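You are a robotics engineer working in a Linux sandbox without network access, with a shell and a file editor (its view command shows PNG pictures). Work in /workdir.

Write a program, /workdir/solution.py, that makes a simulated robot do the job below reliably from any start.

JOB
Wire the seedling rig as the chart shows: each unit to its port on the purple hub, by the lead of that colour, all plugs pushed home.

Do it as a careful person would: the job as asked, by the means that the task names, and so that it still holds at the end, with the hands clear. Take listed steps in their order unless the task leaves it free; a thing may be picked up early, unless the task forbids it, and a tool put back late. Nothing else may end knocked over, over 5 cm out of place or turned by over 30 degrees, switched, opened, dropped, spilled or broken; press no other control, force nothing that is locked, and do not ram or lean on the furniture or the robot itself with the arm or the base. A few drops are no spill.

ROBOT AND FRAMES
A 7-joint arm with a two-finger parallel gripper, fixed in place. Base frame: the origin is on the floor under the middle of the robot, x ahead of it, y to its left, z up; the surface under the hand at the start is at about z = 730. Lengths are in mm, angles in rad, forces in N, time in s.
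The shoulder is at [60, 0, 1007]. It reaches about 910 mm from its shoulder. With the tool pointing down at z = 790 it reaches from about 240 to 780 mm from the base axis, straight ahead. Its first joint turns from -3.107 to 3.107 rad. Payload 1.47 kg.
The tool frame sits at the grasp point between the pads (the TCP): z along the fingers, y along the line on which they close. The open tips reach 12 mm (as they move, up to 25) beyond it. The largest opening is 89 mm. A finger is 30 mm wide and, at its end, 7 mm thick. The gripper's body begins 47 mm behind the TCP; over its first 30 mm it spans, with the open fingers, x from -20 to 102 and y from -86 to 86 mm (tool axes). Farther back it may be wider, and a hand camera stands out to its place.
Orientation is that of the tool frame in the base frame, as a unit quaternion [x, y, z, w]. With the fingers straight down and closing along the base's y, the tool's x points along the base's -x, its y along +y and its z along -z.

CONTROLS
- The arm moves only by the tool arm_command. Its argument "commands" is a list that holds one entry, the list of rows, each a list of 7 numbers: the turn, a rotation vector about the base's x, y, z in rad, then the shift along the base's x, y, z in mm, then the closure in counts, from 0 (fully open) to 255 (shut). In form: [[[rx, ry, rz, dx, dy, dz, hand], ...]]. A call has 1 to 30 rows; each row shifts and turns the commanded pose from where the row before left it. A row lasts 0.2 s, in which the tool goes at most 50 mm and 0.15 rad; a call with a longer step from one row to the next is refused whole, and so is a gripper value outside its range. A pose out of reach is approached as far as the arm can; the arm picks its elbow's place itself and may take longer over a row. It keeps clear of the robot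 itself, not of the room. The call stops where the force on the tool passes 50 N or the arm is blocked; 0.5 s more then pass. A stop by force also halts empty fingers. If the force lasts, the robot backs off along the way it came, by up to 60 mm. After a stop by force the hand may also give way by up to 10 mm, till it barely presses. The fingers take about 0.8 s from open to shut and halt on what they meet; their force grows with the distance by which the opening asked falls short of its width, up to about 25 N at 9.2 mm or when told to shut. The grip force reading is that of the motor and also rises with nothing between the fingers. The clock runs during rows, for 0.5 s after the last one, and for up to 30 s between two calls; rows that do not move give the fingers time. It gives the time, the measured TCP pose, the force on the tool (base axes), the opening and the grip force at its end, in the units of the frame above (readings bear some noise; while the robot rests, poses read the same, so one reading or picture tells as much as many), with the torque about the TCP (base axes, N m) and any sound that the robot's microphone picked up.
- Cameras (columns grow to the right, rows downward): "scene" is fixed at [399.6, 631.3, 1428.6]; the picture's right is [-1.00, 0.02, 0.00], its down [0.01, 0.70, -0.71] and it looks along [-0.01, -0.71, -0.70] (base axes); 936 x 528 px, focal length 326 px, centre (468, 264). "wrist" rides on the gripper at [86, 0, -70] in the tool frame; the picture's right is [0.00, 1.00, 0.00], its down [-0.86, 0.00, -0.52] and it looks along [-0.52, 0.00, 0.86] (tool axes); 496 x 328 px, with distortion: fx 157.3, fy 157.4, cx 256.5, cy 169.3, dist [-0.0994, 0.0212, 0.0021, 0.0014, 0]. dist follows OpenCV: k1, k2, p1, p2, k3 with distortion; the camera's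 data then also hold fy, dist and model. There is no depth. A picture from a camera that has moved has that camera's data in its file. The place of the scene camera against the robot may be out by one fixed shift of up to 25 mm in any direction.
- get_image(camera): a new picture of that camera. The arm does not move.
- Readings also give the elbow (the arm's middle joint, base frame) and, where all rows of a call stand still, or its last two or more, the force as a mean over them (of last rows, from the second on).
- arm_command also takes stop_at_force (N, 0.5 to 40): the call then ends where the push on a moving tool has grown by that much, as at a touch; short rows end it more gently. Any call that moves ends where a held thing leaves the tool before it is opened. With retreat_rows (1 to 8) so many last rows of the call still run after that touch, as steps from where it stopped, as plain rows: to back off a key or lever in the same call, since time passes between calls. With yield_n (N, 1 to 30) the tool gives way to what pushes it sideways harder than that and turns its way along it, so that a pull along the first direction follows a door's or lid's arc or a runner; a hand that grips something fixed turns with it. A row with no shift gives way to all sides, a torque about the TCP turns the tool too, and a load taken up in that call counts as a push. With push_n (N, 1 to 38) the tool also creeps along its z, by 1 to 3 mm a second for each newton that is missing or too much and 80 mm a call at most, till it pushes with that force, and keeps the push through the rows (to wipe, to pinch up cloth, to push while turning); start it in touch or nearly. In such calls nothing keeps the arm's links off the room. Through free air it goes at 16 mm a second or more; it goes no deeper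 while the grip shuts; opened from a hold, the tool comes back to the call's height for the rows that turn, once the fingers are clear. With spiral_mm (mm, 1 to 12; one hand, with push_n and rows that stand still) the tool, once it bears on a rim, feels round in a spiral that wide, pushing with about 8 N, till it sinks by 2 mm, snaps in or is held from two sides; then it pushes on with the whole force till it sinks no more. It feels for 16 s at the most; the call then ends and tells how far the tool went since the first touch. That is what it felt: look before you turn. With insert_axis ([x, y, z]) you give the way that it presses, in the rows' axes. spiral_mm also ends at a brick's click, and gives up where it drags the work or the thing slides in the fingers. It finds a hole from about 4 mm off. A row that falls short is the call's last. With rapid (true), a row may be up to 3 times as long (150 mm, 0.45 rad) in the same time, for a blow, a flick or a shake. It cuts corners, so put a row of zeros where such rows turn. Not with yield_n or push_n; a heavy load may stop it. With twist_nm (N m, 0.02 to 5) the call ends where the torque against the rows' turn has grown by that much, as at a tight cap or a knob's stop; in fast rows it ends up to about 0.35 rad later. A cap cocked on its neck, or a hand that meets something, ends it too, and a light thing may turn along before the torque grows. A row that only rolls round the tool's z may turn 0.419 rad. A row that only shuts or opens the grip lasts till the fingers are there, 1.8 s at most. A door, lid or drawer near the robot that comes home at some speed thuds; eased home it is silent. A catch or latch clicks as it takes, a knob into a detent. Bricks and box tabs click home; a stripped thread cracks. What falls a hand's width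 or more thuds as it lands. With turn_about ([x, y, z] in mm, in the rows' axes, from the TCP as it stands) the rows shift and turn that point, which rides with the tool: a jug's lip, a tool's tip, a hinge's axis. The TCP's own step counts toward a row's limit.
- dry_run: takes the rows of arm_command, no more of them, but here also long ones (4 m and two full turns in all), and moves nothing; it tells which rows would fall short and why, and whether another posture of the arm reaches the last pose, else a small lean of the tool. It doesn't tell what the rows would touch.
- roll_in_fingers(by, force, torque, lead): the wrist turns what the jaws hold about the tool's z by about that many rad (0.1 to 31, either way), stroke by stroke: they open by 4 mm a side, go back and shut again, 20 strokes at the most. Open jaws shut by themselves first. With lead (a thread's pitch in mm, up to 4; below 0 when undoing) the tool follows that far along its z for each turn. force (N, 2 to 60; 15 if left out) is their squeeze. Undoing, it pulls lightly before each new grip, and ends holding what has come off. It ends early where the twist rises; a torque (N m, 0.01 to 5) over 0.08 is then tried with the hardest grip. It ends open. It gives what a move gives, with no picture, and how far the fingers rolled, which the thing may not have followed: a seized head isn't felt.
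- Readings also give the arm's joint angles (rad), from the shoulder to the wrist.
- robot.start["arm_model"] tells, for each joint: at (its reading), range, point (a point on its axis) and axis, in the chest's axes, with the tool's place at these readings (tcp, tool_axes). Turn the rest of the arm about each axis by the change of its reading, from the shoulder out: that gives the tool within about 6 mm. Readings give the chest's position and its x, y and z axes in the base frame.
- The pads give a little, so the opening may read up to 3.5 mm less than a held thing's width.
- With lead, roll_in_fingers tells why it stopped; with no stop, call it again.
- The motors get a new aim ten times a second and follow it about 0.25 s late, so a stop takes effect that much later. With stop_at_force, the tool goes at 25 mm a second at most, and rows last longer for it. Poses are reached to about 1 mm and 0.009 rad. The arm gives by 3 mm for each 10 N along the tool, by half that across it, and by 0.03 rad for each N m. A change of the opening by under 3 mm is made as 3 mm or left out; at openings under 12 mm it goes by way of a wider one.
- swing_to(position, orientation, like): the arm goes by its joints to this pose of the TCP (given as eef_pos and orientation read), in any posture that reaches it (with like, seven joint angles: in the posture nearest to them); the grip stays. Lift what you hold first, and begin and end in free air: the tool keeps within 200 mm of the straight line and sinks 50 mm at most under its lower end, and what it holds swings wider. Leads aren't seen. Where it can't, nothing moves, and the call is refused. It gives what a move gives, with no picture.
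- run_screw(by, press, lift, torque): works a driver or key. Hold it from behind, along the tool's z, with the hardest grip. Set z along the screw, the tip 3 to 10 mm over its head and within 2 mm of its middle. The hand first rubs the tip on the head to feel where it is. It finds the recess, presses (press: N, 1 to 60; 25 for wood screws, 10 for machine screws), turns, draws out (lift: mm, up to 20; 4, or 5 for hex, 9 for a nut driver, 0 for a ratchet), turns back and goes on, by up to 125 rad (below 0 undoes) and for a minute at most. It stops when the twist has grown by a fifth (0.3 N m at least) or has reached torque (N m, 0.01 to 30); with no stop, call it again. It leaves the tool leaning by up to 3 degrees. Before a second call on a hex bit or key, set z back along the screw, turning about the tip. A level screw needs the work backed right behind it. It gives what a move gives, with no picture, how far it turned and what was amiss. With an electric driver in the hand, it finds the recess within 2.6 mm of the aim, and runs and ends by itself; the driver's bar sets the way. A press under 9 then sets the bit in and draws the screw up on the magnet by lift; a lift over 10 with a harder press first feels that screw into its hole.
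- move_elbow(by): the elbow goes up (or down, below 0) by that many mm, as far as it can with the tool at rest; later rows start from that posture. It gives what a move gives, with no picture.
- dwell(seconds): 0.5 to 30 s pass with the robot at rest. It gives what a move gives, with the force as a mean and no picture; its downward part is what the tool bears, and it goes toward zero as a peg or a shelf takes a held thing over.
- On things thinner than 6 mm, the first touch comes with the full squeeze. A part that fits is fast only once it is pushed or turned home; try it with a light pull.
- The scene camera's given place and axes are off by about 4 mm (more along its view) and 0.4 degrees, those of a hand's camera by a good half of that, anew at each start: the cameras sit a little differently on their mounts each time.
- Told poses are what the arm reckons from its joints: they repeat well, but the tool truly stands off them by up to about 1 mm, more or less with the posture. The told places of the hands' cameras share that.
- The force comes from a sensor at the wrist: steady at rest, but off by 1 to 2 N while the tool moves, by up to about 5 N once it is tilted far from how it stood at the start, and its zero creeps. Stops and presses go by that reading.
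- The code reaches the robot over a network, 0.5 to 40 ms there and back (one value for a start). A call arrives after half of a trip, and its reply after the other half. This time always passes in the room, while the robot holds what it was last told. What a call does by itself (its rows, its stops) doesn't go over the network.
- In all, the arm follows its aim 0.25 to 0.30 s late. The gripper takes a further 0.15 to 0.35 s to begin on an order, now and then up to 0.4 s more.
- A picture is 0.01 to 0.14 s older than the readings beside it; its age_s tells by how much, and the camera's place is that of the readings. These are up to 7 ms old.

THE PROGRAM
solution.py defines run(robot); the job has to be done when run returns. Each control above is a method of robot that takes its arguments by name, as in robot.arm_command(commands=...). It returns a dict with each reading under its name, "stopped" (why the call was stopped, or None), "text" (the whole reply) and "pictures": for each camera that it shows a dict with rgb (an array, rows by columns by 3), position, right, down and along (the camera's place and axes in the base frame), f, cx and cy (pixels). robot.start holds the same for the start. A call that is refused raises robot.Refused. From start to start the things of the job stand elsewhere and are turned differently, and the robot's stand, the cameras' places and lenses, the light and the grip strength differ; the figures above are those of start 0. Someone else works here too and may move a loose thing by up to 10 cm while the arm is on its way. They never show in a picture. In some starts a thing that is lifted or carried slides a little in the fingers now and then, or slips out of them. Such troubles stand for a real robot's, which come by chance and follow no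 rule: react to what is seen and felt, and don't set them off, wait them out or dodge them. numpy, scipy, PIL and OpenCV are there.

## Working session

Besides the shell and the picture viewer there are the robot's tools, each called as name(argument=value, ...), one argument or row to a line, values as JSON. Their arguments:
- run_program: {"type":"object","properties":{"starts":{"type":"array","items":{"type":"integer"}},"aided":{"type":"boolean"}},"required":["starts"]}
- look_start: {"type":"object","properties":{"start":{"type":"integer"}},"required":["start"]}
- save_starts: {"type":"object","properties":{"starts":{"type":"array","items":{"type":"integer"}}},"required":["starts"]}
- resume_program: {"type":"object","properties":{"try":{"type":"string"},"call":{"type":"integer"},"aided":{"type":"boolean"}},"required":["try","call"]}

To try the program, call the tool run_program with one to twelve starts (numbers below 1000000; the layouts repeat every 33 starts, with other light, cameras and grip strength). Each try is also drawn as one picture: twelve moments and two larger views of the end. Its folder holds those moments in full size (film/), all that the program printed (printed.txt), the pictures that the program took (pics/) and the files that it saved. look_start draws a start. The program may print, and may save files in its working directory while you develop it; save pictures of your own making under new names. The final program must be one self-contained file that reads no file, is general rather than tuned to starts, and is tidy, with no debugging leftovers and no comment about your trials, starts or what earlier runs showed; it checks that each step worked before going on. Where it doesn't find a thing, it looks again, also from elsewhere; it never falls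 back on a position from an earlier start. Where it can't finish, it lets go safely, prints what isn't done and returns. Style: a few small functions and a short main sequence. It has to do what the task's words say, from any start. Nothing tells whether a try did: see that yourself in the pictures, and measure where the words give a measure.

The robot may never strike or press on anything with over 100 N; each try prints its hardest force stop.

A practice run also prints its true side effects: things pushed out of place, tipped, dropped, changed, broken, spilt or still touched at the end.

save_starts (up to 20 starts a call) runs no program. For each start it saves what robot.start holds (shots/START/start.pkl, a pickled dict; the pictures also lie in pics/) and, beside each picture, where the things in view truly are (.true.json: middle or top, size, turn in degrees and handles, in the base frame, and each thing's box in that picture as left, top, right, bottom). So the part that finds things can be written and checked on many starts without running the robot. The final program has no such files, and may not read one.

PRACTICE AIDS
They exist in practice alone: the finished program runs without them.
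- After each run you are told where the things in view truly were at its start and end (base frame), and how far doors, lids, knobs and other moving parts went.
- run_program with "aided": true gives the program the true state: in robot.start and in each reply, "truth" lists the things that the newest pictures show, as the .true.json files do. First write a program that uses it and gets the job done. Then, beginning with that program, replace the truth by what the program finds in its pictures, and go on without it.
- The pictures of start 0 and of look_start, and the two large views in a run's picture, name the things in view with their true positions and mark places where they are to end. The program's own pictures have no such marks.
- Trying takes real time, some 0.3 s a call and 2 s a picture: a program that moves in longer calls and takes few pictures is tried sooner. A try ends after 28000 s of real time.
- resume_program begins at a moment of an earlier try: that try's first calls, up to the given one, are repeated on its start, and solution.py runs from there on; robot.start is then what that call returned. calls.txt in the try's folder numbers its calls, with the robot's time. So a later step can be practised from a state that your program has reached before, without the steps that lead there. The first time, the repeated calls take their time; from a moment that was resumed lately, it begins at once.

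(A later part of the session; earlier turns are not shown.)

```bash
cd /workdir && ls && wc -l src/*.py && cat src/10_head.py src/20_arm.py
```

```text
__pycache__
b.sh
final.py
pics
runs
shots
solution.py
src
src_v1
src_v2
src_v3
src_v4
start0
v
  142 src/10_head.py
  275 src/20_arm.py
  121 src/30_rig.py
  106 src/40_see.py
  165 src/50_plan.py
  460 src/60_work.py
   66 src/dev.py
   21 src/x_collect.py
 1356 total
"""Wire the seedling rig.

The sockets face up and the leads lie flat. A plug is therefore taken with the hand leaning far
over its cord, swung upright and pushed in by feel until it snaps. A plug that can't be taken that
way where it lies is first laid on the free strip of bench in front of the rig.

Once the rig is found, all is reckoned in its frame: x from the row of ports toward the units, y to
the left, z up from the bench. A pose is (x, y, z, heading, lean) of the TCP: the hand camera is on
the side of the heading, and with a positive lean the fingers point that way.
"""
import itertools
from collections import namedtuple

import cv2
import numpy as np
from scipy.optimize import least_squares
from scipy.spatial.transform import Rotation

# The chart: lead, unit, port.
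CHART = [("red", "SOIL", "C"), ("yellow", "LIGHT", "A"), ("green", "TANK", "B"),
         ("white", "FAN", "P1"), ("blue", "AIR", "D"), ("black", "PUMP", "P2")]

# The rig.
BENCH_Z, BOARD, DECK = 730.0, 12.0, 40.0
PORTS = {name: np.array([0.0, 110 - 44 * i, DECK]) for i, name in enumerate("A B C D P1 P2".split())}
UNITS = {name: np.array([91.0, 180 - 72 * i, DECK])
         for i, name in enumerate("SOIL LIGHT AIR TANK PUMP FAN".split())}
SOCKETS = {**PORTS, **UNITS}

# A plug: the radius and length of its body, the length of its strain relief, the radius of its
# cord and the length of its pin.
RADIUS, BODY, RELIEF, CORD = 6.0, 26.0, 10.0, 1.75
PIN = {"red": 14.0, "yellow": 14.0, "green": 14.0, "blue": 14.0, "white": 10.0, "black": 10.0}
Plug = namedtuple("Plug", "place heading score")

# How a colour differs from the bench's (see shades), and the share of that which greys reach too.
HUES = {"red": (0.69, 0.24, 0.05), "yellow": (-0.02, -0.55, 0.05), "green": (-0.83, -0.21, 0.15),
        "blue": (-0.42, 0.77, 0.4), "grey": (-0.16, 0.28, 0.0)}

# The hand, in the tool frame.
TIP, HALF_PAD = 24.3, 15.0
HAND = np.array([(x, side * y, z) for side in (-1, 0, 1) for x, y, z in [
    (18, 27, -20), (-18, 27, -20), (10, 65, -55), (-10, 65, -55), (24, 45, -47), (-24, 45, -47),
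    (-55, 25, -80), (-55, 25, -120), (100, 14, -66), (112, 14, -86), (79, 14, -78),
    (37, 45, -150), (-37, 45, -150)]], float)
FINGERS = np.array(list(itertools.product((-HALF_PAD, 0, HALF_PAD), (-20, -12, 0, 12, 20), (TIP, 14, 4))))

# The leans for taking a plug that is to be pushed in, best first, and how far behind its middle it is held.
LEANS, BEHIND = np.radians([58, 52, 45, 38, 30]), 8.5

# The openings with which the fingers come and go, and with which they slip in beside a plug.
OPEN, NARROW = 24.0, 17.0

# The middle of the free strip of bench, and the height from which a lead hangs clear of it.
STRIP, HANG = -130.0, 440.0

# A plug has a cord under its shoulder if it snaps with neither this jump nor less than this force.
JUMP, EASY = 1.7, 10.5

UP = np.array([0.0, 0.0, 1.0])

# How far above home a plug meets its catch, and the steps in which one that is askew is rocked to get there.
CATCH, ROCKS = 6.5, np.radians([-2.5] * 5 + [2.5] * 8 + [-2.5] * 3)

# Where the pin taps for a socket's hole, ahead and aside of its place. Plugs tend to lean one way in the grip.
TAPS = sorted(((1.6 * a + 0.8 * (b % 2) + 0.5, 1.4 * b) for a in range(-4, 5) for b in range(-2, 3)),
              key=lambda spot: np.hypot(spot[0] - 0.9, 2 * spot[1]))[:28]


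class Trouble(Exception):
    """A step that could not be done as planned."""


class Lost(Trouble):
    """A plug that is nowhere to be taken."""


class Gone(Trouble):
    """A plug that no longer stands in its socket."""


def toward(heading):
    return np.array([np.cos(heading), np.sin(heading), 0.0])


def wrap(angle):
    return (angle + np.pi) % (2 * np.pi) - np.pi


def turn(vector):
    return Rotation.from_rotvec(vector).as_matrix()


def axes_of(pose):
    """The tool's axes (as columns) at a pose."""
    out, c, s = toward(pose[3]), np.cos(pose[4]), np.sin(pose[4])
    return np.column_stack([c * out + s * UP, [out[1], -out[0], 0.0], s * out - c * UP])


def pose_with(point, place, heading, lean):
    """The pose that brings a point of the tool frame to a place."""
    pose = np.array([0.0, 0.0, 0.0, heading, lean])
    pose[:3] = place - axes_of(pose) @ point
    return pose


def raised(pose, by):
    return pose + [0, 0, by, 0, 0]


def frame_of(pose):
    return pose[:3], axes_of(pose)


def steps(start, poses, stride=35.0):
    """The way from a (place, axes) through some poses, cut into rows. Each turn goes the short way."""
    way = [start]
    for pose in poses:
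        place, axes = way[-1]
        shift, spin = pose[:3] - place, Rotation.from_matrix(axes_of(pose) @ axes.T).as_rotvec()
        count = int(max(np.linalg.norm(shift) / stride, np.linalg.norm(spin) / 0.14)) + 1
        way += [(place + share * shift, turn(share * spin) @ axes) for share in np.arange(1, count + 1) / count]
    return way[1:]


def ground(points, reach=0.0):
    """The height of the highest part of the rig within reach of each point."""
    x, y = points[..., 0], np.abs(points[..., 1])
    height = np.zeros(x.shape)
    for front, back, side, top in [(-53, 137, 222, BOARD), (-37, 19, 141, DECK), (63, 135, 208, DECK),
                                   (110, 135, 205, 84)]:
        height[(x > front - reach) & (x < back + reach) & (y < side + reach)] = top
    return height


def headroom(points, reach=0.0):
    """How far each point is above the rig, the bench and the leaning chart behind the rig."""
    behind = points[..., 0] + reach - 150
    chart = np.where((behind > 0) & (np.abs(points[..., 1]) < 340 + reach), np.minimum(2 * behind, 290), 0)
    return points[..., 2] - np.maximum(ground(points, reach), chart)


class Chain:
    """The arm's joints. Postures come in batches, so that many can be tried at once."""

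    def __init__(self, start, origin, frame):
        model, chest = start["arm_model"], np.array(start["chest position"])
        self.zero, self.limits = np.array(model["at"]), np.array(model["range"])
        self.limits[1:4] = [(-1.0, 1.7), (-2.9, 2.9), (0.55, 3.0)]
        self.points = (np.array(model["point"]) + chest - origin) @ frame
        self.axes = np.array(model["axis"]) @ frame
        self.axes /= np.linalg.norm(self.axes, axis=1)[:, None]
        self.tcp = (np.array(model["tcp"]) + chest - origin) @ frame
        self.tool = frame.T @ np.array(model["tool_axes"]).T
        self.shoulder, self.yaw = self.points[0], np.arctan2(frame[1, 0], frame[0, 0])
        self.pole = (np.array([-100.0, 175.0, 0.0]) - origin) @ frame

    def forward(self, postures):
        """The TCP, the tool's axes, and a point and the axis of each joint."""
        count = len(postures)
        turns = turn((self.axes * (postures - self.zero)[..., None]).reshape(-1, 3)).reshape(count, 7, 3, 3)
        axes, shift, points, ways = np.tile(np.eye(3), (count, 1, 1)), np.zeros((count, 3)), [], []
        for i in range(7):
            points.append(axes @ self.points[i] + shift)
            ways.append(axes @ self.axes[i])
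            axes = axes @ turns[:, i]
            shift = points[-1] - axes @ self.points[i]
        return axes @ self.tcp + shift, axes @ self.tool, np.stack(points, 1), np.stack(ways, 1)

    def approach(self, postures, place, goal, rounds):
        """Least joint motion toward a place and axes, as the arm itself moves. Also tells who got there."""
        for _ in range(rounds):
            tcp, tool, points, ways = self.forward(postures)
            spin = Rotation.from_matrix(goal @ tool.transpose(0, 2, 1)).as_rotvec()
            error = np.hstack([(place - tcp) / 300, spin])
            jacobian = np.concatenate([np.cross(ways, tcp[:, None] - points) / 300, ways], 2)
            square = jacobian.transpose(0, 2, 1) @ jacobian + 3e-4 * np.eye(6)
            change = (jacobian @ np.linalg.solve(square, error[..., None]))[..., 0]
            change /= np.maximum(1, np.abs(change).max(1) / 0.5)[:, None]
            postures = np.clip(postures + change, *self.limits.T)
        return postures, np.linalg.norm(error, axis=1) < 0.004

    def ease(self, postures):
        """How far (rad) each posture is from a joint's end; below 0 if the arm would hit something."""
        tcp, tool, points, _ = self.forward(postures)
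        hand = tcp[:, None] + HAND @ tool.transpose(0, 2, 1)
        wrist = np.stack([points[:, 5], points[:, 6], tcp - 250 * tool[:, :, 2]], 1)
        clear = (headroom(hand, 4).min(1) > 8) & (headroom(wrist, 50).min(1) > 70) & (points[:, 3, 2] > self.shoulder[2])
        for parts, gap in ((hand, 120), (wrist, 150)):
            off = parts - self.shoulder
            off[..., 2] = np.maximum(off[..., 2] - 40, 0)
            clear &= np.linalg.norm(off, axis=2).min(1) > gap
        parts = np.concatenate([hand, wrist, points[:, 3:4]], 1)
        clear &= np.linalg.norm((parts - self.pole)[..., :2], axis=2).min(1) > 130
        room = np.minimum(postures - self.limits[:, 0], self.limits[:, 1] - postures).min(1)
        return np.where(clear, room, -1.0)

    def follow(self, postures, way, least=0.0):
        """Where each posture at a way's first pose ends along it, and its least ease on it."""
        postures, ease = postures.copy(), np.ones(len(postures))
        for place, axes in steps(frame_of(way[0]), way[1:]):
            alive = np.flatnonzero(ease > least)
            if not len(alive):
                break
            after, reached = self.approach(postures[alive], place, axes, 3)
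            smooth = reached & (np.abs(after - postures[alive]).max(1) < 0.45)
            ease[alive] = np.minimum(ease[alive], np.where(smooth, self.ease(after), -1.0))
            postures[alive] = after
        return postures, ease

    def postures(self, pose, present):
        """A spread of postures that reach a pose."""
        out = pose[:3] - 200 * axes_of(pose)[:, 2] - self.shoulder
        bearing = np.arctan2(out[1], out[0]) + self.yaw
        seeds = [(bearing - elbow, 0.3, elbow, 2.0, roll, bend, spin) for elbow, roll, bend, spin
                 in itertools.product((-0.6, 0, 0.6), (-1.4, 0, 1.4), (-0.7, 1.0), (-2.0, 0, 2.0))]
        found, reached = self.approach(np.array([present] + seeds), *frame_of(pose), 25)
        found = found[reached & (self.ease(found) > 0.05) & (np.abs(found[:, 2]) < 1.6)]
        return found[np.unique(np.round(found[:, [2, 4, 6]] / (0.3, 2, 2)), axis=0, return_index=True)[1]]


class Arm:
    """The robot's controls, in the frame of the rig."""

    def __init__(self, robot):
        self.robot, self.state, self.closure, self.snapped, self.pops = robot, robot.start, 0, False, 0
        self.mount, self.tint, self.pin = np.zeros(6), np.zeros(3), np.zeros(3)
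        self.set_frame(BENCH_Z * UP, 0.0)

    def set_frame(self, origin, yaw):
        self.origin, self.frame = origin, turn(yaw * UP)
        self.chain = Chain(self.robot.start, origin, self.frame)
        self.aim = self.place, self.axes

    @property
    def place(self):
        return (np.array(self.state["eef_pos"]) - self.origin) @ self.frame

    @property
    def axes(self):
        return self.frame.T @ Rotation.from_quat(self.state["orientation"]).as_matrix()

    @property
    def pose(self):
        axes = self.axes
        return np.array([*self.place, np.arctan2(axes[0, 1], -axes[1, 1]), np.arctan2(axes[2, 0], -axes[2, 2])])

    @property
    def tip(self):
        """Where the pin is: a point that rides with the tool."""
        return self.place + self.axes @ self.pin

    @property
    def outward(self):
        """The level direction from the shoulder to the TCP."""
        off = (self.place - self.chain.shoulder)[:2]
        return off / np.linalg.norm(off)

    @property
    def posture(self):
        return np.array(self.state["joint angles"])

    @property
    def force(self):
        return np.array(self.state.get("mean force", self.state["ft_force"])) @ self.frame

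    @property
    def width(self):
        return self.state["grip_width"]

    def listen(self, reply):
        """A plug snaps as it goes home, and pops as it comes out."""
        self.snapped |= "snap" in str(reply.get("heard"))
        self.pops += str(reply.get("heard")).count("pop")

    def take(self, reply):
        self.state = reply
        self.listen(reply)
        if reply["stopped"]:
            self.aim = self.place, self.axes

    def rows(self, moves, **options):
        """Send (turn, shift) steps. Tells whether they all ran."""
        for first in range(0, len(moves), 30):
            rows = []
            for spin, shift in moves[first:first + 30]:
                self.aim = self.aim[0] + shift, turn(spin) @ self.aim[1]
                rows.append([*map(float, self.frame @ spin), *map(float, self.frame @ shift), self.closure])
            self.take(self.robot.arm_command(commands=[rows], **options))
            if self.state["stopped"]:
                return False
        return True

    def shift(self, by, count=1, **options):
        return self.rows([(np.zeros(3), np.asarray(by, float) / count)] * count, **options)

    def rest(self, count=2, **options):
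        return self.shift([0, 0, 0], count, **options)

    def open_to(self, width):
        self.closure = int(round(255 * (1 - width / 89)))
        self.rest(1)

    def go(self, *poses, stride=35.0, **options):
        """Move along straight lines. Tells whether the move ran to its end."""
        way = [self.aim, *steps(self.aim, poses, stride)]
        return self.rows([(Rotation.from_matrix(b[1] @ a[1].T).as_rotvec(), b[0] - a[0])
                          for a, b in zip(way, way[1:])], **options)

    def settle(self, pose):
        """Take out the last millimetre."""
        for _ in range(3):
            spin, shift = Rotation.from_matrix(axes_of(pose) @ self.axes.T).as_rotvec(), pose[:3] - self.place
            if np.linalg.norm(shift) > 8 or np.linalg.norm(spin) > 0.1:
                raise Trouble("the hand is not where it was sent")
            if np.linalg.norm(shift) < 0.5 and np.linalg.norm(spin) < 0.008:
                return
            self.rows([(0.8 * spin, 0.8 * shift)])

    def swing(self, posture):
        """Go to a posture by the joints. Tells whether the move ran to its end."""
        tcp, tool = (part[0] for part in self.chain.forward(posture[None])[:2])
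        self.take(self.robot.swing_to(position=(self.origin + self.frame @ tcp).tolist(), like=posture.tolist(),
                                      orientation=Rotation.from_matrix(self.frame @ tool).as_quat().tolist()))
        if not self.state["stopped"]:
            self.aim = tcp, tool
        return not self.state["stopped"]

    def look(self):
        reply = self.robot.get_image(camera="wrist")
        self.listen(reply)
        return View(reply["pictures"]["wrist"], self.origin, self.frame, self.mount)


def lowest(pose):
    """The height of the hand's lowest point at a pose."""
    parts = np.vstack([HAND, [(HALF_PAD, 0, TIP), (-HALF_PAD, 0, TIP)]])
    return pose[2] + (parts @ axes_of(pose)[2]).min()


def aloft(pose, height=135.0):
    """The pose, raised if need be till the hand clears the plugs and cords that stand on the rig."""
    return raised(pose, max(0.0, height - lowest(pose)))


def strain(postures, ease):
    """The cost of postures that have the elbow aside or come near a joint's end."""
    return 0.3 * np.abs(postures[:, 2]) + 4 * np.maximum(0.35 - ease, 0)


def best_posture(arm, pose):
    """The best (cost, posture) for a pose, or None."""
    found = arm.chain.postures(pose, arm.posture)
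    if not len(found):
        return None
    cost = 0.15 * np.abs(found - arm.posture).max(1) + strain(found, arm.chain.ease(found))
    return cost.min(), found[cost.argmin()]


def routes(chain, ends):
    """Each (lift, postures) that joins two (pose, posture) ends by swings that stay above the cords."""
    for lift, perched in itertools.product((0, 60, 140, 240), (False, True)):
        first, last = (chain.follow(posture[None], [pose, raised(pose, lift)], -9)[0][0] if lift else posture
                       for pose, posture in ends)
        perch = (first + last) / 2
        perch[1:4] = (-0.1, 0.0, 1.6)
        route = [first, perch, last] if perched else [first, last]
        between = np.vstack([np.linspace(a, b, 14)[1:] for a, b in zip(route, route[1:])])
        tcp, tool = chain.forward(between)[:2]
        hand = tcp[:, None] + np.vstack([HAND, TIP * UP]) @ tool.transpose(0, 2, 1)
        if hand[..., 2].min() > 115 and headroom(hand, 20).min() > 30 and chain.ease(between[3:]).min() > -1:
            yield lift, route[1:]


def travel(arm, pose, posture):
    """Bring the empty hand to a pose that is aloft, in the given posture."""
    for attempt in range(5):
        if lowest(arm.pose) < 130:
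            arm.go(aloft(arm.pose))
        found = routes(arm.chain, ((arm.pose, arm.posture), (pose, posture)))
        lift, route = next(itertools.islice(found, attempt % 3, None), (0, []))
        try:
            if not route:
                arm.go(np.r_[(arm.place + (-60, 0, 400)) / 2, arm.pose[3], 0.0])
                continue
            if lift:
                arm.go(raised(arm.pose, lift))
            if not all(arm.swing(stage) for stage in route):
                continue
        except arm.robot.Refused:
            continue
        if np.linalg.norm(arm.place - pose[:3]) < 3 or arm.go(pose) and np.linalg.norm(arm.place - pose[:3]) < 5:
            return
    raise Trouble("the arm found no way there")


def look_at(arm, spot, height=250.0, headings=None):
    """A picture from above a spot."""
    options = []
    for lean in (0.2, 0.5, 0.8):
        for heading in np.arange(8) * np.pi / 4 if headings is None else headings:
            eye = np.array([*spot[:2], height]) - toward(heading) * height * np.tan(lean - 0.2) * 0.8
            pose = aloft(pose_with(np.array([86.0, 0, -70]), eye, heading, lean))
            found = best_posture(arm, pose)
            if found:
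                options.append((found[0] + lean, pose, found[1]))
        if options:
            break
    for _, pose, posture in sorted(options, key=lambda option: option[0])[:3]:
        try:
            travel(arm, pose, posture)
            return arm.look()
        except Trouble:
            continue
    raise Trouble("the camera can't get there")
```

```bash
cd /workdir && cat src/50_plan.py
```

```text
# A move is planned in stages. A stage is a function that gives, for the pose before it, the ways
# through it, best first. A way is a list of poses. The posture is the one above the pick.
Plan = namedtuple("Plan", "plug posture pick stages")


def hold_point(lean):
    """The middle of the line along which the pads hold a plug that was taken from the bench."""
    ahead, _, up = axes_of([0, 0, 0, 0, lean])
    corner, above = np.array([-np.copysign(HALF_PAD, lean), 0, TIP]), RADIUS - 1.3
    return corner + above * up + above / np.tan(2 * lean) * ahead


def taking(plug, lean):
    """The pose in which the fingers are about a lying plug."""
    behind = BEHIND if lean in LEANS else 0.0
    return pose_with(hold_point(lean), plug.place - behind * toward(plug.heading), plug.heading, lean)


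def seating(name, heading, lean):
    """The pose in which a plug that was taken with a lean is home in a socket."""
    front = hold_point(lean) + (BEHIND + BODY / 2) * axes_of([0, 0, 0, 0, lean])[0]
    return pose_with(front, SOCKETS[name], heading, lean - np.pi / 2)


def gripping(name, heading, lean):
    """The pose in which the fingers are well about a plug that stands in a socket, and clear of the deck."""
    corner = SOCKETS[name] - HALF_PAD * toward(heading) + (7 - 2 * HALF_PAD * np.sin(lean)) * UP
    return pose_with(np.array([-HALF_PAD, 0, TIP]), corner, heading, lean)


def has_room(pose, seated):
    """Whether the hand is clear of the rig, and of the plugs that stand in some of its sockets."""
    axes = axes_of(pose)
    for name, height in itertools.product(seated, (5, 20, BODY + RELIEF)):
        x, y, z = (SOCKETS[name] + height * UP - pose[:3]) @ axes
        wide = np.interp(z, (-150, -55, -25, 5, TIP), (45, 65, 26, 25, 19))
        if z < TIP + 8 and abs(x) < np.interp(z, (-80, -15), (45, 23)) and abs(y) < wide + 7:
            return False
        if np.linalg.norm([x - 96, y, z + 80]) < 35:
            return False
    return headroom(pose[:3] + HAND @ axes.T, 4).min() > 8


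def fits(pick, seated):
    """Whether the fingers get down to where a plug lies."""
    return has_room(pick, seated) and headroom(pick[:3] + FINGERS @ axes_of(pick).T, 3).min() > -1


def hoisting(landing, facing=np.pi):
    """The stage that lifts a whole lead clear of the others and trails its loose end to a place on the strip."""
    def ways(pose):
        side, y = np.sign(landing[1]), landing[1]
        turns = [wrap(facing + skew - pose[3]) + laps * np.pi for skew in (-1.5, -0.8, 0.8, 1.5) for laps in (-2, 0, 2)]
        options = itertools.product(sorted(turns, key=abs)[:8], (0.0, 0.6), (0.0, 0.5, -0.6), (0, 25))
        for by, share, lean, near in sorted(options, key=lambda option: np.abs(option) @ (0.4, 2, 1, 0.03)):
            x, heading = STRIP - 30 + near + 45 * min(np.cos(pose[3] + by), 0), pose[3] + by
            hang = np.array([x, y + side * 80, HANG, heading, lean])
            top = np.r_[pose[:2] + share * (hang - pose)[:2], HANG, pose[3] + by / 2, lean]
            yield [raised(pose, 15), top, hang, np.array([x, y + side * 20, HANG - 110, heading, lean]),
                   np.array([x, y - side * 240, HANG - 210, heading, lean])]
    return ways


def lifting(name):
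    """The stage that lifts a plug whose cord is fast. It starts toward the socket, so that the cord gets slack."""
    def ways(pose):
        for lean in (pose[4], 0.0):
            high = aloft(np.r_[pose[:4], lean])
            high[:2] += 0.35 * ((-90, SOCKETS[name][1]) - pose[:2])
            yield [raised(pose, 15), high]
    return ways


def lane(name):
    """The y in front of the rig from which a cord is brought to a socket."""
    y = SOCKETS[name][1]
    return y if name in PORTS else np.clip(1.7 * y, -230, 230) * (abs(y) > 50)


def entering(name, homes):
    """The stage that ends with the plug home in a socket. The cord is laid to the side that it leaves the hand by."""
    def ways(pose):
        for home in sorted(homes, key=lambda home: abs(wrap(home[3] - pose[3])) > 2):
            aside = np.array([0, -25 * np.sign(np.sin(home[3])), 0, 0, 0])
            for front, lean in ((-90, 0.0), (-90, home[4]), (-10, 0.0)):
                yield [aloft(np.array([front, lane(name), 0, home[3], lean])) + aside, aloft(home) + aside,
                       raised(home, 55) + aside / 2, home]
    return ways


def placing(goals, lean):
    """The stage that ends with the plug lying at one of some goals. The hand stays low unless the rig is near."""
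    def ways(pose):
        for goal in goals:
            down = taking(goal, lean)
            near = ground(np.linspace(pose[:3], down[:3], 12), 90).max() == DECK
            up, back = (aloft(end, 135 if near else 40) for end in (pose, down - [*50 * toward(goal.heading), 0, 0]))
            yield [raised(pose, 15), up, back, raised(down, 14), down]
    return ways


def find_way(chain, postures, ease, pose, stages, margin=0.1):
    """The number of the best of some postures to go through the stages, and its way through each; or None."""
    if not stages:
        return strain(postures, ease).argmin(), []
    tries = 0
    for way in stages[0](pose):
        after, left = chain.follow(postures, [pose, *way])
        left = np.minimum(left, ease)
        alive = np.flatnonzero(left > margin)
        if len(alive):
            found, tries = find_way(chain, after[alive], left[alive], way[-1], stages[1:], margin), tries + 1
            if found:
                return alive[found[0]], [way, *found[1]]
            if tries == 12:
                break
    return None


def plan_from(arm, plug, pick, stages):
    """The plan to come down to a pick and go on through some stages, or None."""
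    starts = arm.chain.postures(aloft(pick), arm.posture)
    found = find_way(arm.chain, starts, np.ones(len(starts)), aloft(pick), [lambda _: [[pick]], *stages])
    return found and Plan(plug, starts[found[0]], pick, stages)


def plan_plugging(arm, plug, name, seated, landing):
    """How to take a plug where it lies and bring it into a socket, or None. The first plug of a lead
    comes with a landing for the other. The hand is skewed so that the cord need not pass the pin."""
    start, y = (lifting(name), lane(name)) if landing is None else (hoisting(landing), landing[1])
    skews = np.copysign(1, y - SOCKETS[name][1]) * np.array([0.55, 0.3, 0.85, 1.2, -0.3, -0.55, -0.85, -1.2])
    for lean in LEANS if name in PORTS else LEANS[:3]:
        pick = taking(plug, lean)
        if fits(pick, seated):
            homes = [seating(name, np.pi + skew, lean) for skew in skews]
            homes = [home for home in homes if has_room(home, seated) and len(arm.chain.postures(home, arm.posture))]
            plan = homes and plan_from(arm, plug, pick, [start, entering(name, homes)])
            if plan:
                return plan
    return None


def free_places(arm, sight, plug, anchor, least=50):
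    """Places on the strip to lay a plug, best first. It is to point about away from where its cord comes from."""
    places = []
    for x, y in itertools.product((STRIP - 25, STRIP, STRIP + 25), range(-390, 400, 30)):
        place = np.array([x, y, RADIUS])
        trail = (place - (plug.place if anchor is None else anchor))[:2]
        moved, span = np.linalg.norm(place - plug.place), np.linalg.norm(trail)
        if moved > least and (anchor is None or 250 < span < 315):
            heading, reach = np.arctan2(trail[1], trail[0]), np.linalg.norm((place - arm.chain.shoulder)[:2])
            cost = (20 * sight.mess(place, heading, range(-40, 40, 4), range(-30, 31, 4))
                    + moved / 300 + max(reach - 400, 0) / 80 + abs(x - STRIP) / 60)
            places += [(cost + abs(by) / 2, Plug(place, wrap(heading + by), 1.0)) for by in (0, -0.7, 0.7, -1.4, 1.4)]
    return [place for _, place in sorted(places, key=lambda entry: entry[0])][:40]


def plan_shifting(arm, plug, goals, seated):
    """How to take a plug or a cord with a nearly upright hand and lay it at one of the goals; or None."""
    for lean in (0.3, -0.3, -0.7, 0.7):
        pick = taking(plug, lean)
        plan = fits(pick, seated) and plan_from(arm, plug, pick, [placing(goals, lean)])
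        if plan:
            return plan
    return None
```

```bash
cd /workdir && cat src/60_work.py
```

```text
def let_go(arm, by=30.0):
    """Open the fingers, draw them back along themselves and rise."""
    arm.open_to(OPEN)
    back = arm.pose - [*by * arm.axes[:, 2], 0, 0]
    arm.go(back, aloft(back), stride=20)


def come_down(arm, pick):
    """Lower the nearly shut fingers till they touch. Returns how far above the pick that is."""
    arm.open_to(NARROW)
    arm.go(raised(pick, 15))
    arm.settle(raised(pick, 15))
    arm.rows([(np.zeros(3), -by * UP) for by in [3] * 3 + [1] * 10], stop_at_force=3)
    note("touch", np.round(arm.place - pick[:3], 2).tolist())  # DEV
    return arm.place[2] - pick[2]


def holds_plug(arm):
    return arm.closure == 255 and abs(arm.width - 2 * RADIUS) < 1.5


def take(arm, colour, plan):
    """Take a lying plug as planned: a last look from close by, then feel for the bench and shut the fingers."""
    travel(arm, aloft(plan.pick), plan.posture)
    arm.go(raised(plan.pick, 50))
    plug = Sight(arm, arm.look()).fit(colour, plan.plug.place)
    note("close", fmt(plug), truth_near(arm, colour, plug.place))  # DEV
    if plug.score < 0.6 or abs(wrap(plug.heading - plan.plug.heading)) > 0.3:
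        raise Trouble("the plug doesn't lie where it did")
    pick = taking(plug, plan.pick[4])
    high = come_down(arm, pick)
    if high > (1.2 if pick[4] in LEANS else 6):
        raise Trouble("something lies under the fingers")
    arm.shift([*(pick[:3] - arm.place)[:2], 1.5 if high < 1.2 else 0.0])
    arm.open_to(0)
    if not holds_plug(arm):
        raise Trouble("the fingers did not shut on the plug alone")


def take_cord(arm, plan):
    travel(arm, aloft(plan.pick), plan.posture)
    come_down(arm, plan.pick)
    arm.open_to(0)
    note("cord", arm.width)  # DEV
    if not 0.5 < arm.width < 5 * CORD:
        raise Trouble("the fingers did not shut on the cord alone")


def carry(arm, *poses):
    """Move with a plug or, guarding against a snag, with a cord in the fingers."""
    width, guard = arm.width, {} if holds_plug(arm) else {"stop_at_force": 9}
    if not arm.go(*poses, stride=25, **guard) or arm.width < width / 2:
        raise Trouble("the lead was lost or caught on the way")


def carry_through(arm, stages):
    """Carry the held plug through some stages, each planned anew. Stops short of the last pose and returns it."""
    for i in range(len(stages)):
        plans = (find_way(arm.chain, arm.posture[None], np.ones(1), arm.pose, stages[i:], margin) for margin in (0.1, 0.01))
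        found = next(filter(None, plans), None)
        if not found:
            raise Trouble("the arm can't bring the plug there")
        way = found[1][0]
        if len(way) == 5 and way[1][2] == HANG:  # DEV
            carry(arm, *way[:3]); note("hang", np.round(arm.pose, 1).tolist()); way = way[3:]  # DEV
        carry(arm, *(way if i + 1 < len(stages) else way[:-1]))
    return way[-1]


def put_back(arm, y):
    """Bring the held plug down till it touches, over the strip if the arm can."""
    def ways(pose):
        for x, heading in itertools.product((STRIP, STRIP + 30), (pose[3], np.pi / 2, -np.pi / 2)):
            over = np.array([x, y, 170, heading, 0.0])
            yield [raised(pose, 20), aloft(pose), over, raised(over, -80), raised(over, -130)]
    try:
        down = carry_through(arm, [ways])
    except Trouble:
        down = raised(arm.pose, 20 - lowest(arm.pose))
    arm.go(down, stride=5, stop_at_force=3)


def tap(arm, spot):
    """Bring the pin over a spot and down till it touches. Returns how far below the spot it then is."""
    off = spot - arm.tip
    arm.rows([(np.zeros(3), max(off[2] + 2, 0) * UP), (np.zeros(3), off * (1, 1, 0))])
    arm.shift((spot[2] - 6 - arm.tip[2]) * UP, max(int(arm.tip[2] - spot[2]) + 6, 1), stop_at_force=3)
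    note("tap", np.round(arm.tip - spot, 2).tolist())  # DEV
    if arm.width < RADIUS:
        raise Trouble("the plug slipped out of the fingers")
    return spot[2] - arm.tip[2]


def giving(arm, load):
    """The level shift that gives way to a load, and makes up for the arm's sag under a push."""
    return np.append(np.clip(0.2 * load[:2] - 0.15 * arm.outward, -0.8, 0.8), 0)


def push(arm, zero, force, floor):
    """Push down in small steps, giving way sideways, up to a force, a height or the snap.
    Tells whether the plug snapped in freely."""
    before = arm.tip[2]
    for _ in range(45):
        load = arm.force - zero
        note("push", np.round(arm.pose, 2).tolist(), np.round(load, 1).tolist(), "left", round(arm.tip[2] - floor, 1))  # DEV
        if arm.snapped or load[2] > force or arm.tip[2] < floor:
            break
        before = arm.tip[2]
        arm.shift(giving(arm, load) - (1.3 if np.linalg.norm(load[:2]) < 2 else 0.5) * UP)
    if arm.snapped: note("snap", round(before - arm.tip[2], 1), round(load[2], 1))  # DEV
    return arm.snapped and (before - arm.tip[2] > JUMP or load[2] < EASY)


def relax(arm, zero):
    """Give way to the load on the hand."""
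    for _ in range(4):
        load = arm.force - zero
        if np.linalg.norm(load) > 2:
            arm.shift(load * (0.2, 0.2, 0.35))


def sweep(arm, spot, reach):
    """Lift the pin out of a hole and push it outward to all sides, just above the deck, to clear cords away."""
    bounds = (-reach, -14, 0), (min(30, 103 - spot[0]), 14, 0)
    for quarter in range(4):
        petal = [np.clip(reach * toward((quarter + share) * np.pi / 2), *bounds) for share in (0, 0.5, 1)]
        way = spot + np.array([arm.tip - spot, arm.tip * (1, 1, 0) - spot * (1, 1, 0), (0, 0, 0), *petal, (0, 0, 0)])
        way[1:, 2] += 0.8
        done = arm.rows([(np.zeros(3), step) for step in np.diff(way, axis=0)], stop_at_force=3.5)
        note("sweep", reach, np.round(arm.tip - spot, 1).tolist(), not done)  # DEV


def sink(arm, zero, socket, depth):
    """Lean on the pin, rocking the plug if it sticks in the hole's mouth. Tells whether it sank to the catch."""
    push(arm, zero, 6, DECK - depth - 2)
    if arm.tip[2] > DECK - 1.8:
        return False
    arm.pin = (np.append(socket[:2], arm.tip[2]) - arm.place) @ arm.axes
    for angle in ROCKS:
        if arm.tip[2] < DECK - depth + CATCH:
            return True
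        spin = angle * toward(arm.pose[3] + np.pi / 2)
        arm.rows([(spin, np.cross(spin, arm.place - arm.tip) + giving(arm, arm.force - zero))])
        note("rock", round(np.degrees(angle), 1))  # DEV
        push(arm, zero, 5, DECK - depth - 2)
    raise Trouble("the pin sticks in the mouth of the hole")


def insert(arm, socket, home, depth, reach):
    """Feel for the deck and the hole, sweep round that if there is a reach, and push.
    Tells whether the plug snapped in freely."""
    ahead, aside = toward(home[3]), toward(home[3] + np.pi / 2)
    hover = raised(home, depth + 7) + [*6.5 * aside, 0, 0]
    carry(arm, hover)
    arm.settle(hover)
    arm.rest(3)
    arm.look(); note("hover", len(LOG) - 1, np.round(home[3:], 2).tolist(), truth_held(arm, home, depth))  # DEV
    arm.pin, arm.snapped = (socket - depth * UP - home[:3]) @ axes_of(home), False
    zero, deck = arm.force, max(tap(arm, socket + side * 6.5 * aside) for side in (1, -1))
    note("deck", round(deck, 1))  # DEV
    if abs(deck) > 5:
        raise Trouble("the plug sits wrong in the fingers, or something lies on the socket")
    arm.pin += deck * UP @ arm.axes
    for spot in (socket + a * ahead + b * aside for a, b in TAPS):
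        if tap(arm, spot) > 0.7:
            if reach:
                sweep(arm, spot, reach)
                reach = 0
                tap(arm, spot)
            if sink(arm, zero, socket, depth):
                free = push(arm, zero, 20, DECK - depth - 2)
                relax(arm, zero)
                return free
            relax(arm, zero)
    raise Trouble("the pin did not find the hole")


def regrip(arm, name):
    """Take a new hold of a plug whose pin is in a socket."""
    aside = toward(arm.pose[3] + np.pi / 2)
    arm.open_to(NARROW)
    off = gripping(name, *arm.pose[3:])[:3] - arm.place
    arm.shift(off - (off @ aside) * aside, 3)
    arm.open_to(0)
    note("regrip", arm.width)  # DEV
    if arm.width < RADIUS:
        raise Gone("the plug did not stay in the socket")


def draw_out(arm):
    """Pull the held plug out of its socket. Its pop is no mishap."""
    pops = arm.pops
    arm.shift(20 * UP, 5)
    arm.pops = pops


def plug_in(arm, name, home, depth):
    """Push the held plug home from above its socket, and let go. Tells whether it snapped in freely.
    One that goes in stiffly is drawn out again, and the cord that was under it is swept aside."""
    for reach in (0, 12, 25, 40):
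        free = insert(arm, SOCKETS[name], home, depth, reach)
        if not free:
            regrip(arm, name)
        if not arm.snapped:
            zero = arm.force
            free = push(arm, zero, 20, arm.tip[2] - CATCH)
            relax(arm, zero)
        if free or reach == 40:
            break
        home = raised(arm.pose, -3)
        draw_out(arm)
    let_go(arm)
    return free


def hover_over(arm, name, stages):
    """Bring the upright hand over a plug that stands in a socket, so that it can go on through the stages for a pose."""
    for heading in (0.0, 0.5, -0.5, 1.2, -1.2, 1.7, -1.7, 2.4, -2.4, np.pi):
        home = gripping(name, heading, 0.0)
        plan = plan_from(arm, None, home, stages(home))
        if plan:
            travel(arm, aloft(home), plan.posture)
            arm.go(raised(home, 45))
            arm.settle(raised(home, 45))
            return plan
    raise Trouble("the hand can't get at the socket")


def press_home(arm, name):
    """Press on a plug that stands in a socket, with the fingertips behind its body. Tells whether it snapped in freely."""
    hover_over(arm, name, lambda home: [])
    for out in (8, 13):
        over = pose_with(TIP * UP, SOCKETS[name] + (BODY + out) * UP, arm.pose[3], 0.0)
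        arm.go(over, stop_at_force=12)
        arm.settle(over)
        arm.rest(3)
        zero, arm.pin, arm.snapped = arm.force, TIP * UP, False
        arm.open_to(0)
        note("press", name, arm.width, np.round(arm.force - zero, 1).tolist())  # DEV
        if arm.width < 2:
            raise Gone("no plug stands in the socket")
        if arm.width < 2 * RADIUS - 1.5:
            break
        arm.open_to(OPEN)
    free = push(arm, zero, 30, DECK + BODY - 4)
    relax(arm, zero)
    let_go(arm)
    return free


class Job:
    """Which lead stands in which socket, which of those were not heard to snap in, and where loose
    plugs were last seen or tried."""

    TOUR = [(-80, 300), (-80, -300), (-90, 0), (60, 320), (60, -320), (-100, 160), (-100, -160), (-60, 470), (-60, -450)]

    def __init__(self, arm):
        self.arm, self.seated, self.unsure = arm, {}, set()
        self.hints, self.tried = {colour: [] for colour in PIN}, []

    def survey(self):
        for spot in self.TOUR[:2]:
            sight = Sight(self.arm, look_at(self.arm, spot, 270, (0, 0.4, -0.4)))
            for colour in PIN:
                self.hints[colour] += [plug.place for plug in sight.plugs(colour, np.array([*spot, 0]), 250)[:2]]

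    def end_of(self, colour):
        """The socket that holds a plug of a lead, or None."""
        return next((name for name, lead in self.seated.items() if lead == colour), None)

    def forget(self, name):
        self.seated.pop(name, None)
        self.unsure.discard(name)

    def tries(self, plug, within=8):
        return sum(np.linalg.norm(plug.place - place) < within for place in self.tried)

    def sights(self, spots):
        """A sight of each spot that the camera gets to and hasn't just been at."""
        seen = []
        for spot in (np.array([*spot[:2], 0.0]) for spot in spots):
            if all(np.linalg.norm(spot - other) > 70 for other in seen):
                seen.append(spot)
                try:
                    yield spot, Sight(self.arm, look_at(self.arm, spot, 250, (0, 0.5, -0.5)))
                except Trouble:
                    continue

    def search(self, colour):
        """A sight and the loose plugs of a lead in it."""
        anchor = SOCKETS.get(self.end_of(colour))
        for spot, sight in self.sights(self.hints[colour] + self.TOUR[:None if anchor is None else 3]):
            plugs = [plug for plug in sight.plugs(colour, spot, 200)
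                     if anchor is None or not sight.behind(plug.place, anchor)][:2 if anchor is None else 1]
            note("search", colour, len(LOG) - 1, np.round(spot[:2]).tolist(), [fmt(plug) for plug in plugs], truth_all(self.arm, colour))  # DEV
            if plugs:
                self.hints[colour] = [plug.place for plug in plugs]
                return sight, plugs
        raise Lost("no loose plug was found")

    def landing(self, colour, name):
        """Where on the strip to lay the loose end of a lead whose other end goes to a socket."""
        others = [place for lead, places in self.hints.items() if lead != colour for place in places] + self.tried
        spots = [np.array([STRIP, (SOCKETS[name][1] if name in PORTS else 0) + side * 260, RADIUS]) for side in (-1, 1)]
        return min(spots, key=lambda spot: abs(spot[1]) / 150 + sum(np.linalg.norm(spot - place) < 75 for place in others))

    def connect(self, colour, name, stages, back):
        """Carry the held plug into a socket. If that fails, it is put back on the strip at a given y."""
        arm = self.arm
        try:
            home = carry_through(arm, stages)
            self.seated[name] = colour
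            self.unsure.add(name)
            if plug_in(arm, name, home, PIN[colour]) or not arm.snapped and press_home(arm, name):
                self.unsure.remove(name)
        except Gone:
            self.forget(name)
            raise
        except Trouble:
            if holds_plug(arm):
                self.forget(name)
                self.hints[colour] = [np.array([STRIP, back, RADIUS])]
                put_back(arm, back)
            raise
        if list(self.seated.values()).count(colour) == 2:
            self.hints[colour] = []

    def lay_down(self, colour, plan):
        """Carry what is held to the end of a plan, and leave it there."""
        down = carry_through(self.arm, plan.stages)
        note("to", np.round(down, 1).tolist())  # DEV
        self.arm.go(down, stride=2, stop_at_force=3)
        self.hints[colour] = [down[:3]]
        let_go(self.arm, 10)

    def advance(self, colour, name, may_shift):
        """Plug in a loose plug of a lead, or else shift it to a better place."""
        arm, (sight, plugs), anchor = self.arm, self.search(colour), SOCKETS.get(self.end_of(colour))
        mess = lambda plug: sight.mess(plug.place, plug.heading, range(-22, 10, 3), (-17, -13, -9, 9, 13, 17))
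        plugs.sort(key=lambda plug: self.tries(plug) + mess(plug))
        landing = self.landing(colour, name) if anchor is None else None
        for plug in plugs:
            plan = self.tries(plug) == 0 and plan_plugging(arm, plug, name, self.seated, landing)
            if plan:
                note("PLAN", colour, name, fmt(plug), "lean", round(np.degrees(plan.pick[4])), "mess", round(mess(plug), 2), "land", 0 if landing is None else landing[1])  # DEV
                self.tried.append(plug.place)
                take(arm, colour, plan)
                self.hints[colour] = [landing if anchor is None else plug.place]
                return self.connect(colour, name, plan.stages, SOCKETS[name][1] if anchor is None else plug.place[1])
        for plug in (plug for plug in plugs if may_shift and self.tries(plug) < 2):
            goals = free_places(arm, sight, plug, anchor)
            good = (goal for goal in goals[:12] if plan_plugging(arm, goal, name, self.seated, landing))
            plan = plan_shifting(arm, plug, list(itertools.islice(good, 3)) + goals, self.seated)
            if plan:
                note("SHIFT", colour, name, fmt(plug), "lean", round(np.degrees(plan.pick[4])), "mess", round(mess(plug), 2))  # DEV
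                self.tried.append(plug.place)
                take(arm, colour, plan)
                return self.lay_down(colour, plan)
        raise Lost("no plug can be taken")

    def drag(self, colour):
        """Take a loose lead by its cord and draw it along the strip, so that its plugs come to lie apart."""
        arm = self.arm
        for spot, sight in self.sights(self.hints[colour] + self.TOUR):
            for cord in sight.cords(colour, spot, 200)[:16]:
                goals = free_places(arm, sight, cord, None, 300)
                plan = not self.tries(cord, 40) and plan_shifting(arm, cord, goals, self.seated)
                if plan:
                    note("DRAG", colour, len(LOG) - 1, fmt(cord))  # DEV
                    self.tried.append(cord.place)
                    take_cord(arm, plan)
                    return self.lay_down(colour, plan)
        raise Lost("no part of the lead can be taken")

    def replug(self, name):
        """Draw a plug out and plug it in again. If the other end is loose, that is laid on the strip in between."""
        arm, colour = self.arm, self.seated[name]
        landing, loose = self.landing(colour, name), list(self.seated.values()).count(colour) == 1
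        self.tried.append(landing)
        note("DRAW OUT", colour, name, landing[1], loose)  # DEV
        hoist = [hoisting(landing, 0.0)] if loose else []
        plan = hover_over(arm, name, lambda home: [*hoist, entering(name, [home])])
        arm.go(plan.pick, stride=8, stop_at_force=8)
        higher = arm.place[2] - plan.pick[2]
        note("higher", round(higher, 1))  # DEV
        if higher > 13:
            raise Trouble("something is in the way of the hand")
        arm.open_to(0)
        if arm.width < 2:
            self.forget(name)
        if not holds_plug(arm):
            raise Trouble("the fingers did not shut on the plug alone")
        self.unsure.add(name)
        self.hints[colour] = [landing] if loose else []
        draw_out(arm)
        self.connect(colour, name, [*hoist, entering(name, [raised(plan.pick, higher)])], SOCKETS[name][1])

    def mend(self):
        """After a pop, press on the plugs till the one that came out is found."""
        arm = self.arm
        for name in reversed(list(self.seated)):
            if arm.pops > 0:
                note("MEND", name)  # DEV
                try:
                    if not press_home(arm, name) and arm.snapped:
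                        self.unsure.add(name)
                    arm.pops -= arm.snapped
                except Gone:
                    self.forget(name)
                    arm.pops -= 1
                except Trouble:
                    self.unsure.add(name)
                let_go(arm, 0)
        arm.pops = 0

    def step(self, colour, name, idle):
        """Do one thing toward having a lead's plug home in a socket."""
        if name in self.seated:
            return self.replug(name)
        try:
            self.advance(colour, name, idle % 4 < 3)
        except Lost:
            note("LOST", colour)  # DEV
            self.replug(self.end_of(colour)) if self.end_of(colour) else self.drag(colour)

    def wire(self, colour, unit, port):
        """Try for a while to plug in both ends of a lead."""
        idle, self.tried, again = 0, [], [name for name in (port, unit) if name in self.unsure]
        for _ in range(10):
            to_do, done = [name for name in (port, unit) if name not in self.seated], len(self.seated)
            if not to_do and not again:
                return
            try:
                self.step(colour, to_do[0] if to_do else again.pop(), idle)
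            except Lost:
                return
            except Trouble as trouble:
                note("TROUBLE", colour, trouble)  # DEV
                let_go(self.arm, 10)
            idle = 0 if len(self.seated) > done else idle + 1
            self.mend()


def run(robot):
    arm = Arm(robot)
    job = Job(arm)
    arm.open_to(OPEN)
    try:
        find_rig(arm)
        measure_rig(arm)
        job.survey()
        for colour, unit, port in 4 * CHART:
            if all(name in job.seated and name not in job.unsure for name in (port, unit)): continue  # DEV
            job.wire(colour, unit, port)
            look_at(arm, (20, 0), 280, (0, .3, -.3)); note("OVERVIEW", colour, len(LOG) - 1)  # DEV
        look_at(arm, (0, 0), 400)
    except Trouble as trouble:
        print("Stopped:", trouble)
    missing = [name for name in SOCKETS if name not in job.seated or name in job.unsure]
    print("Not home: " + ", ".join(missing) if missing else "All twelve plugs are home.")
```

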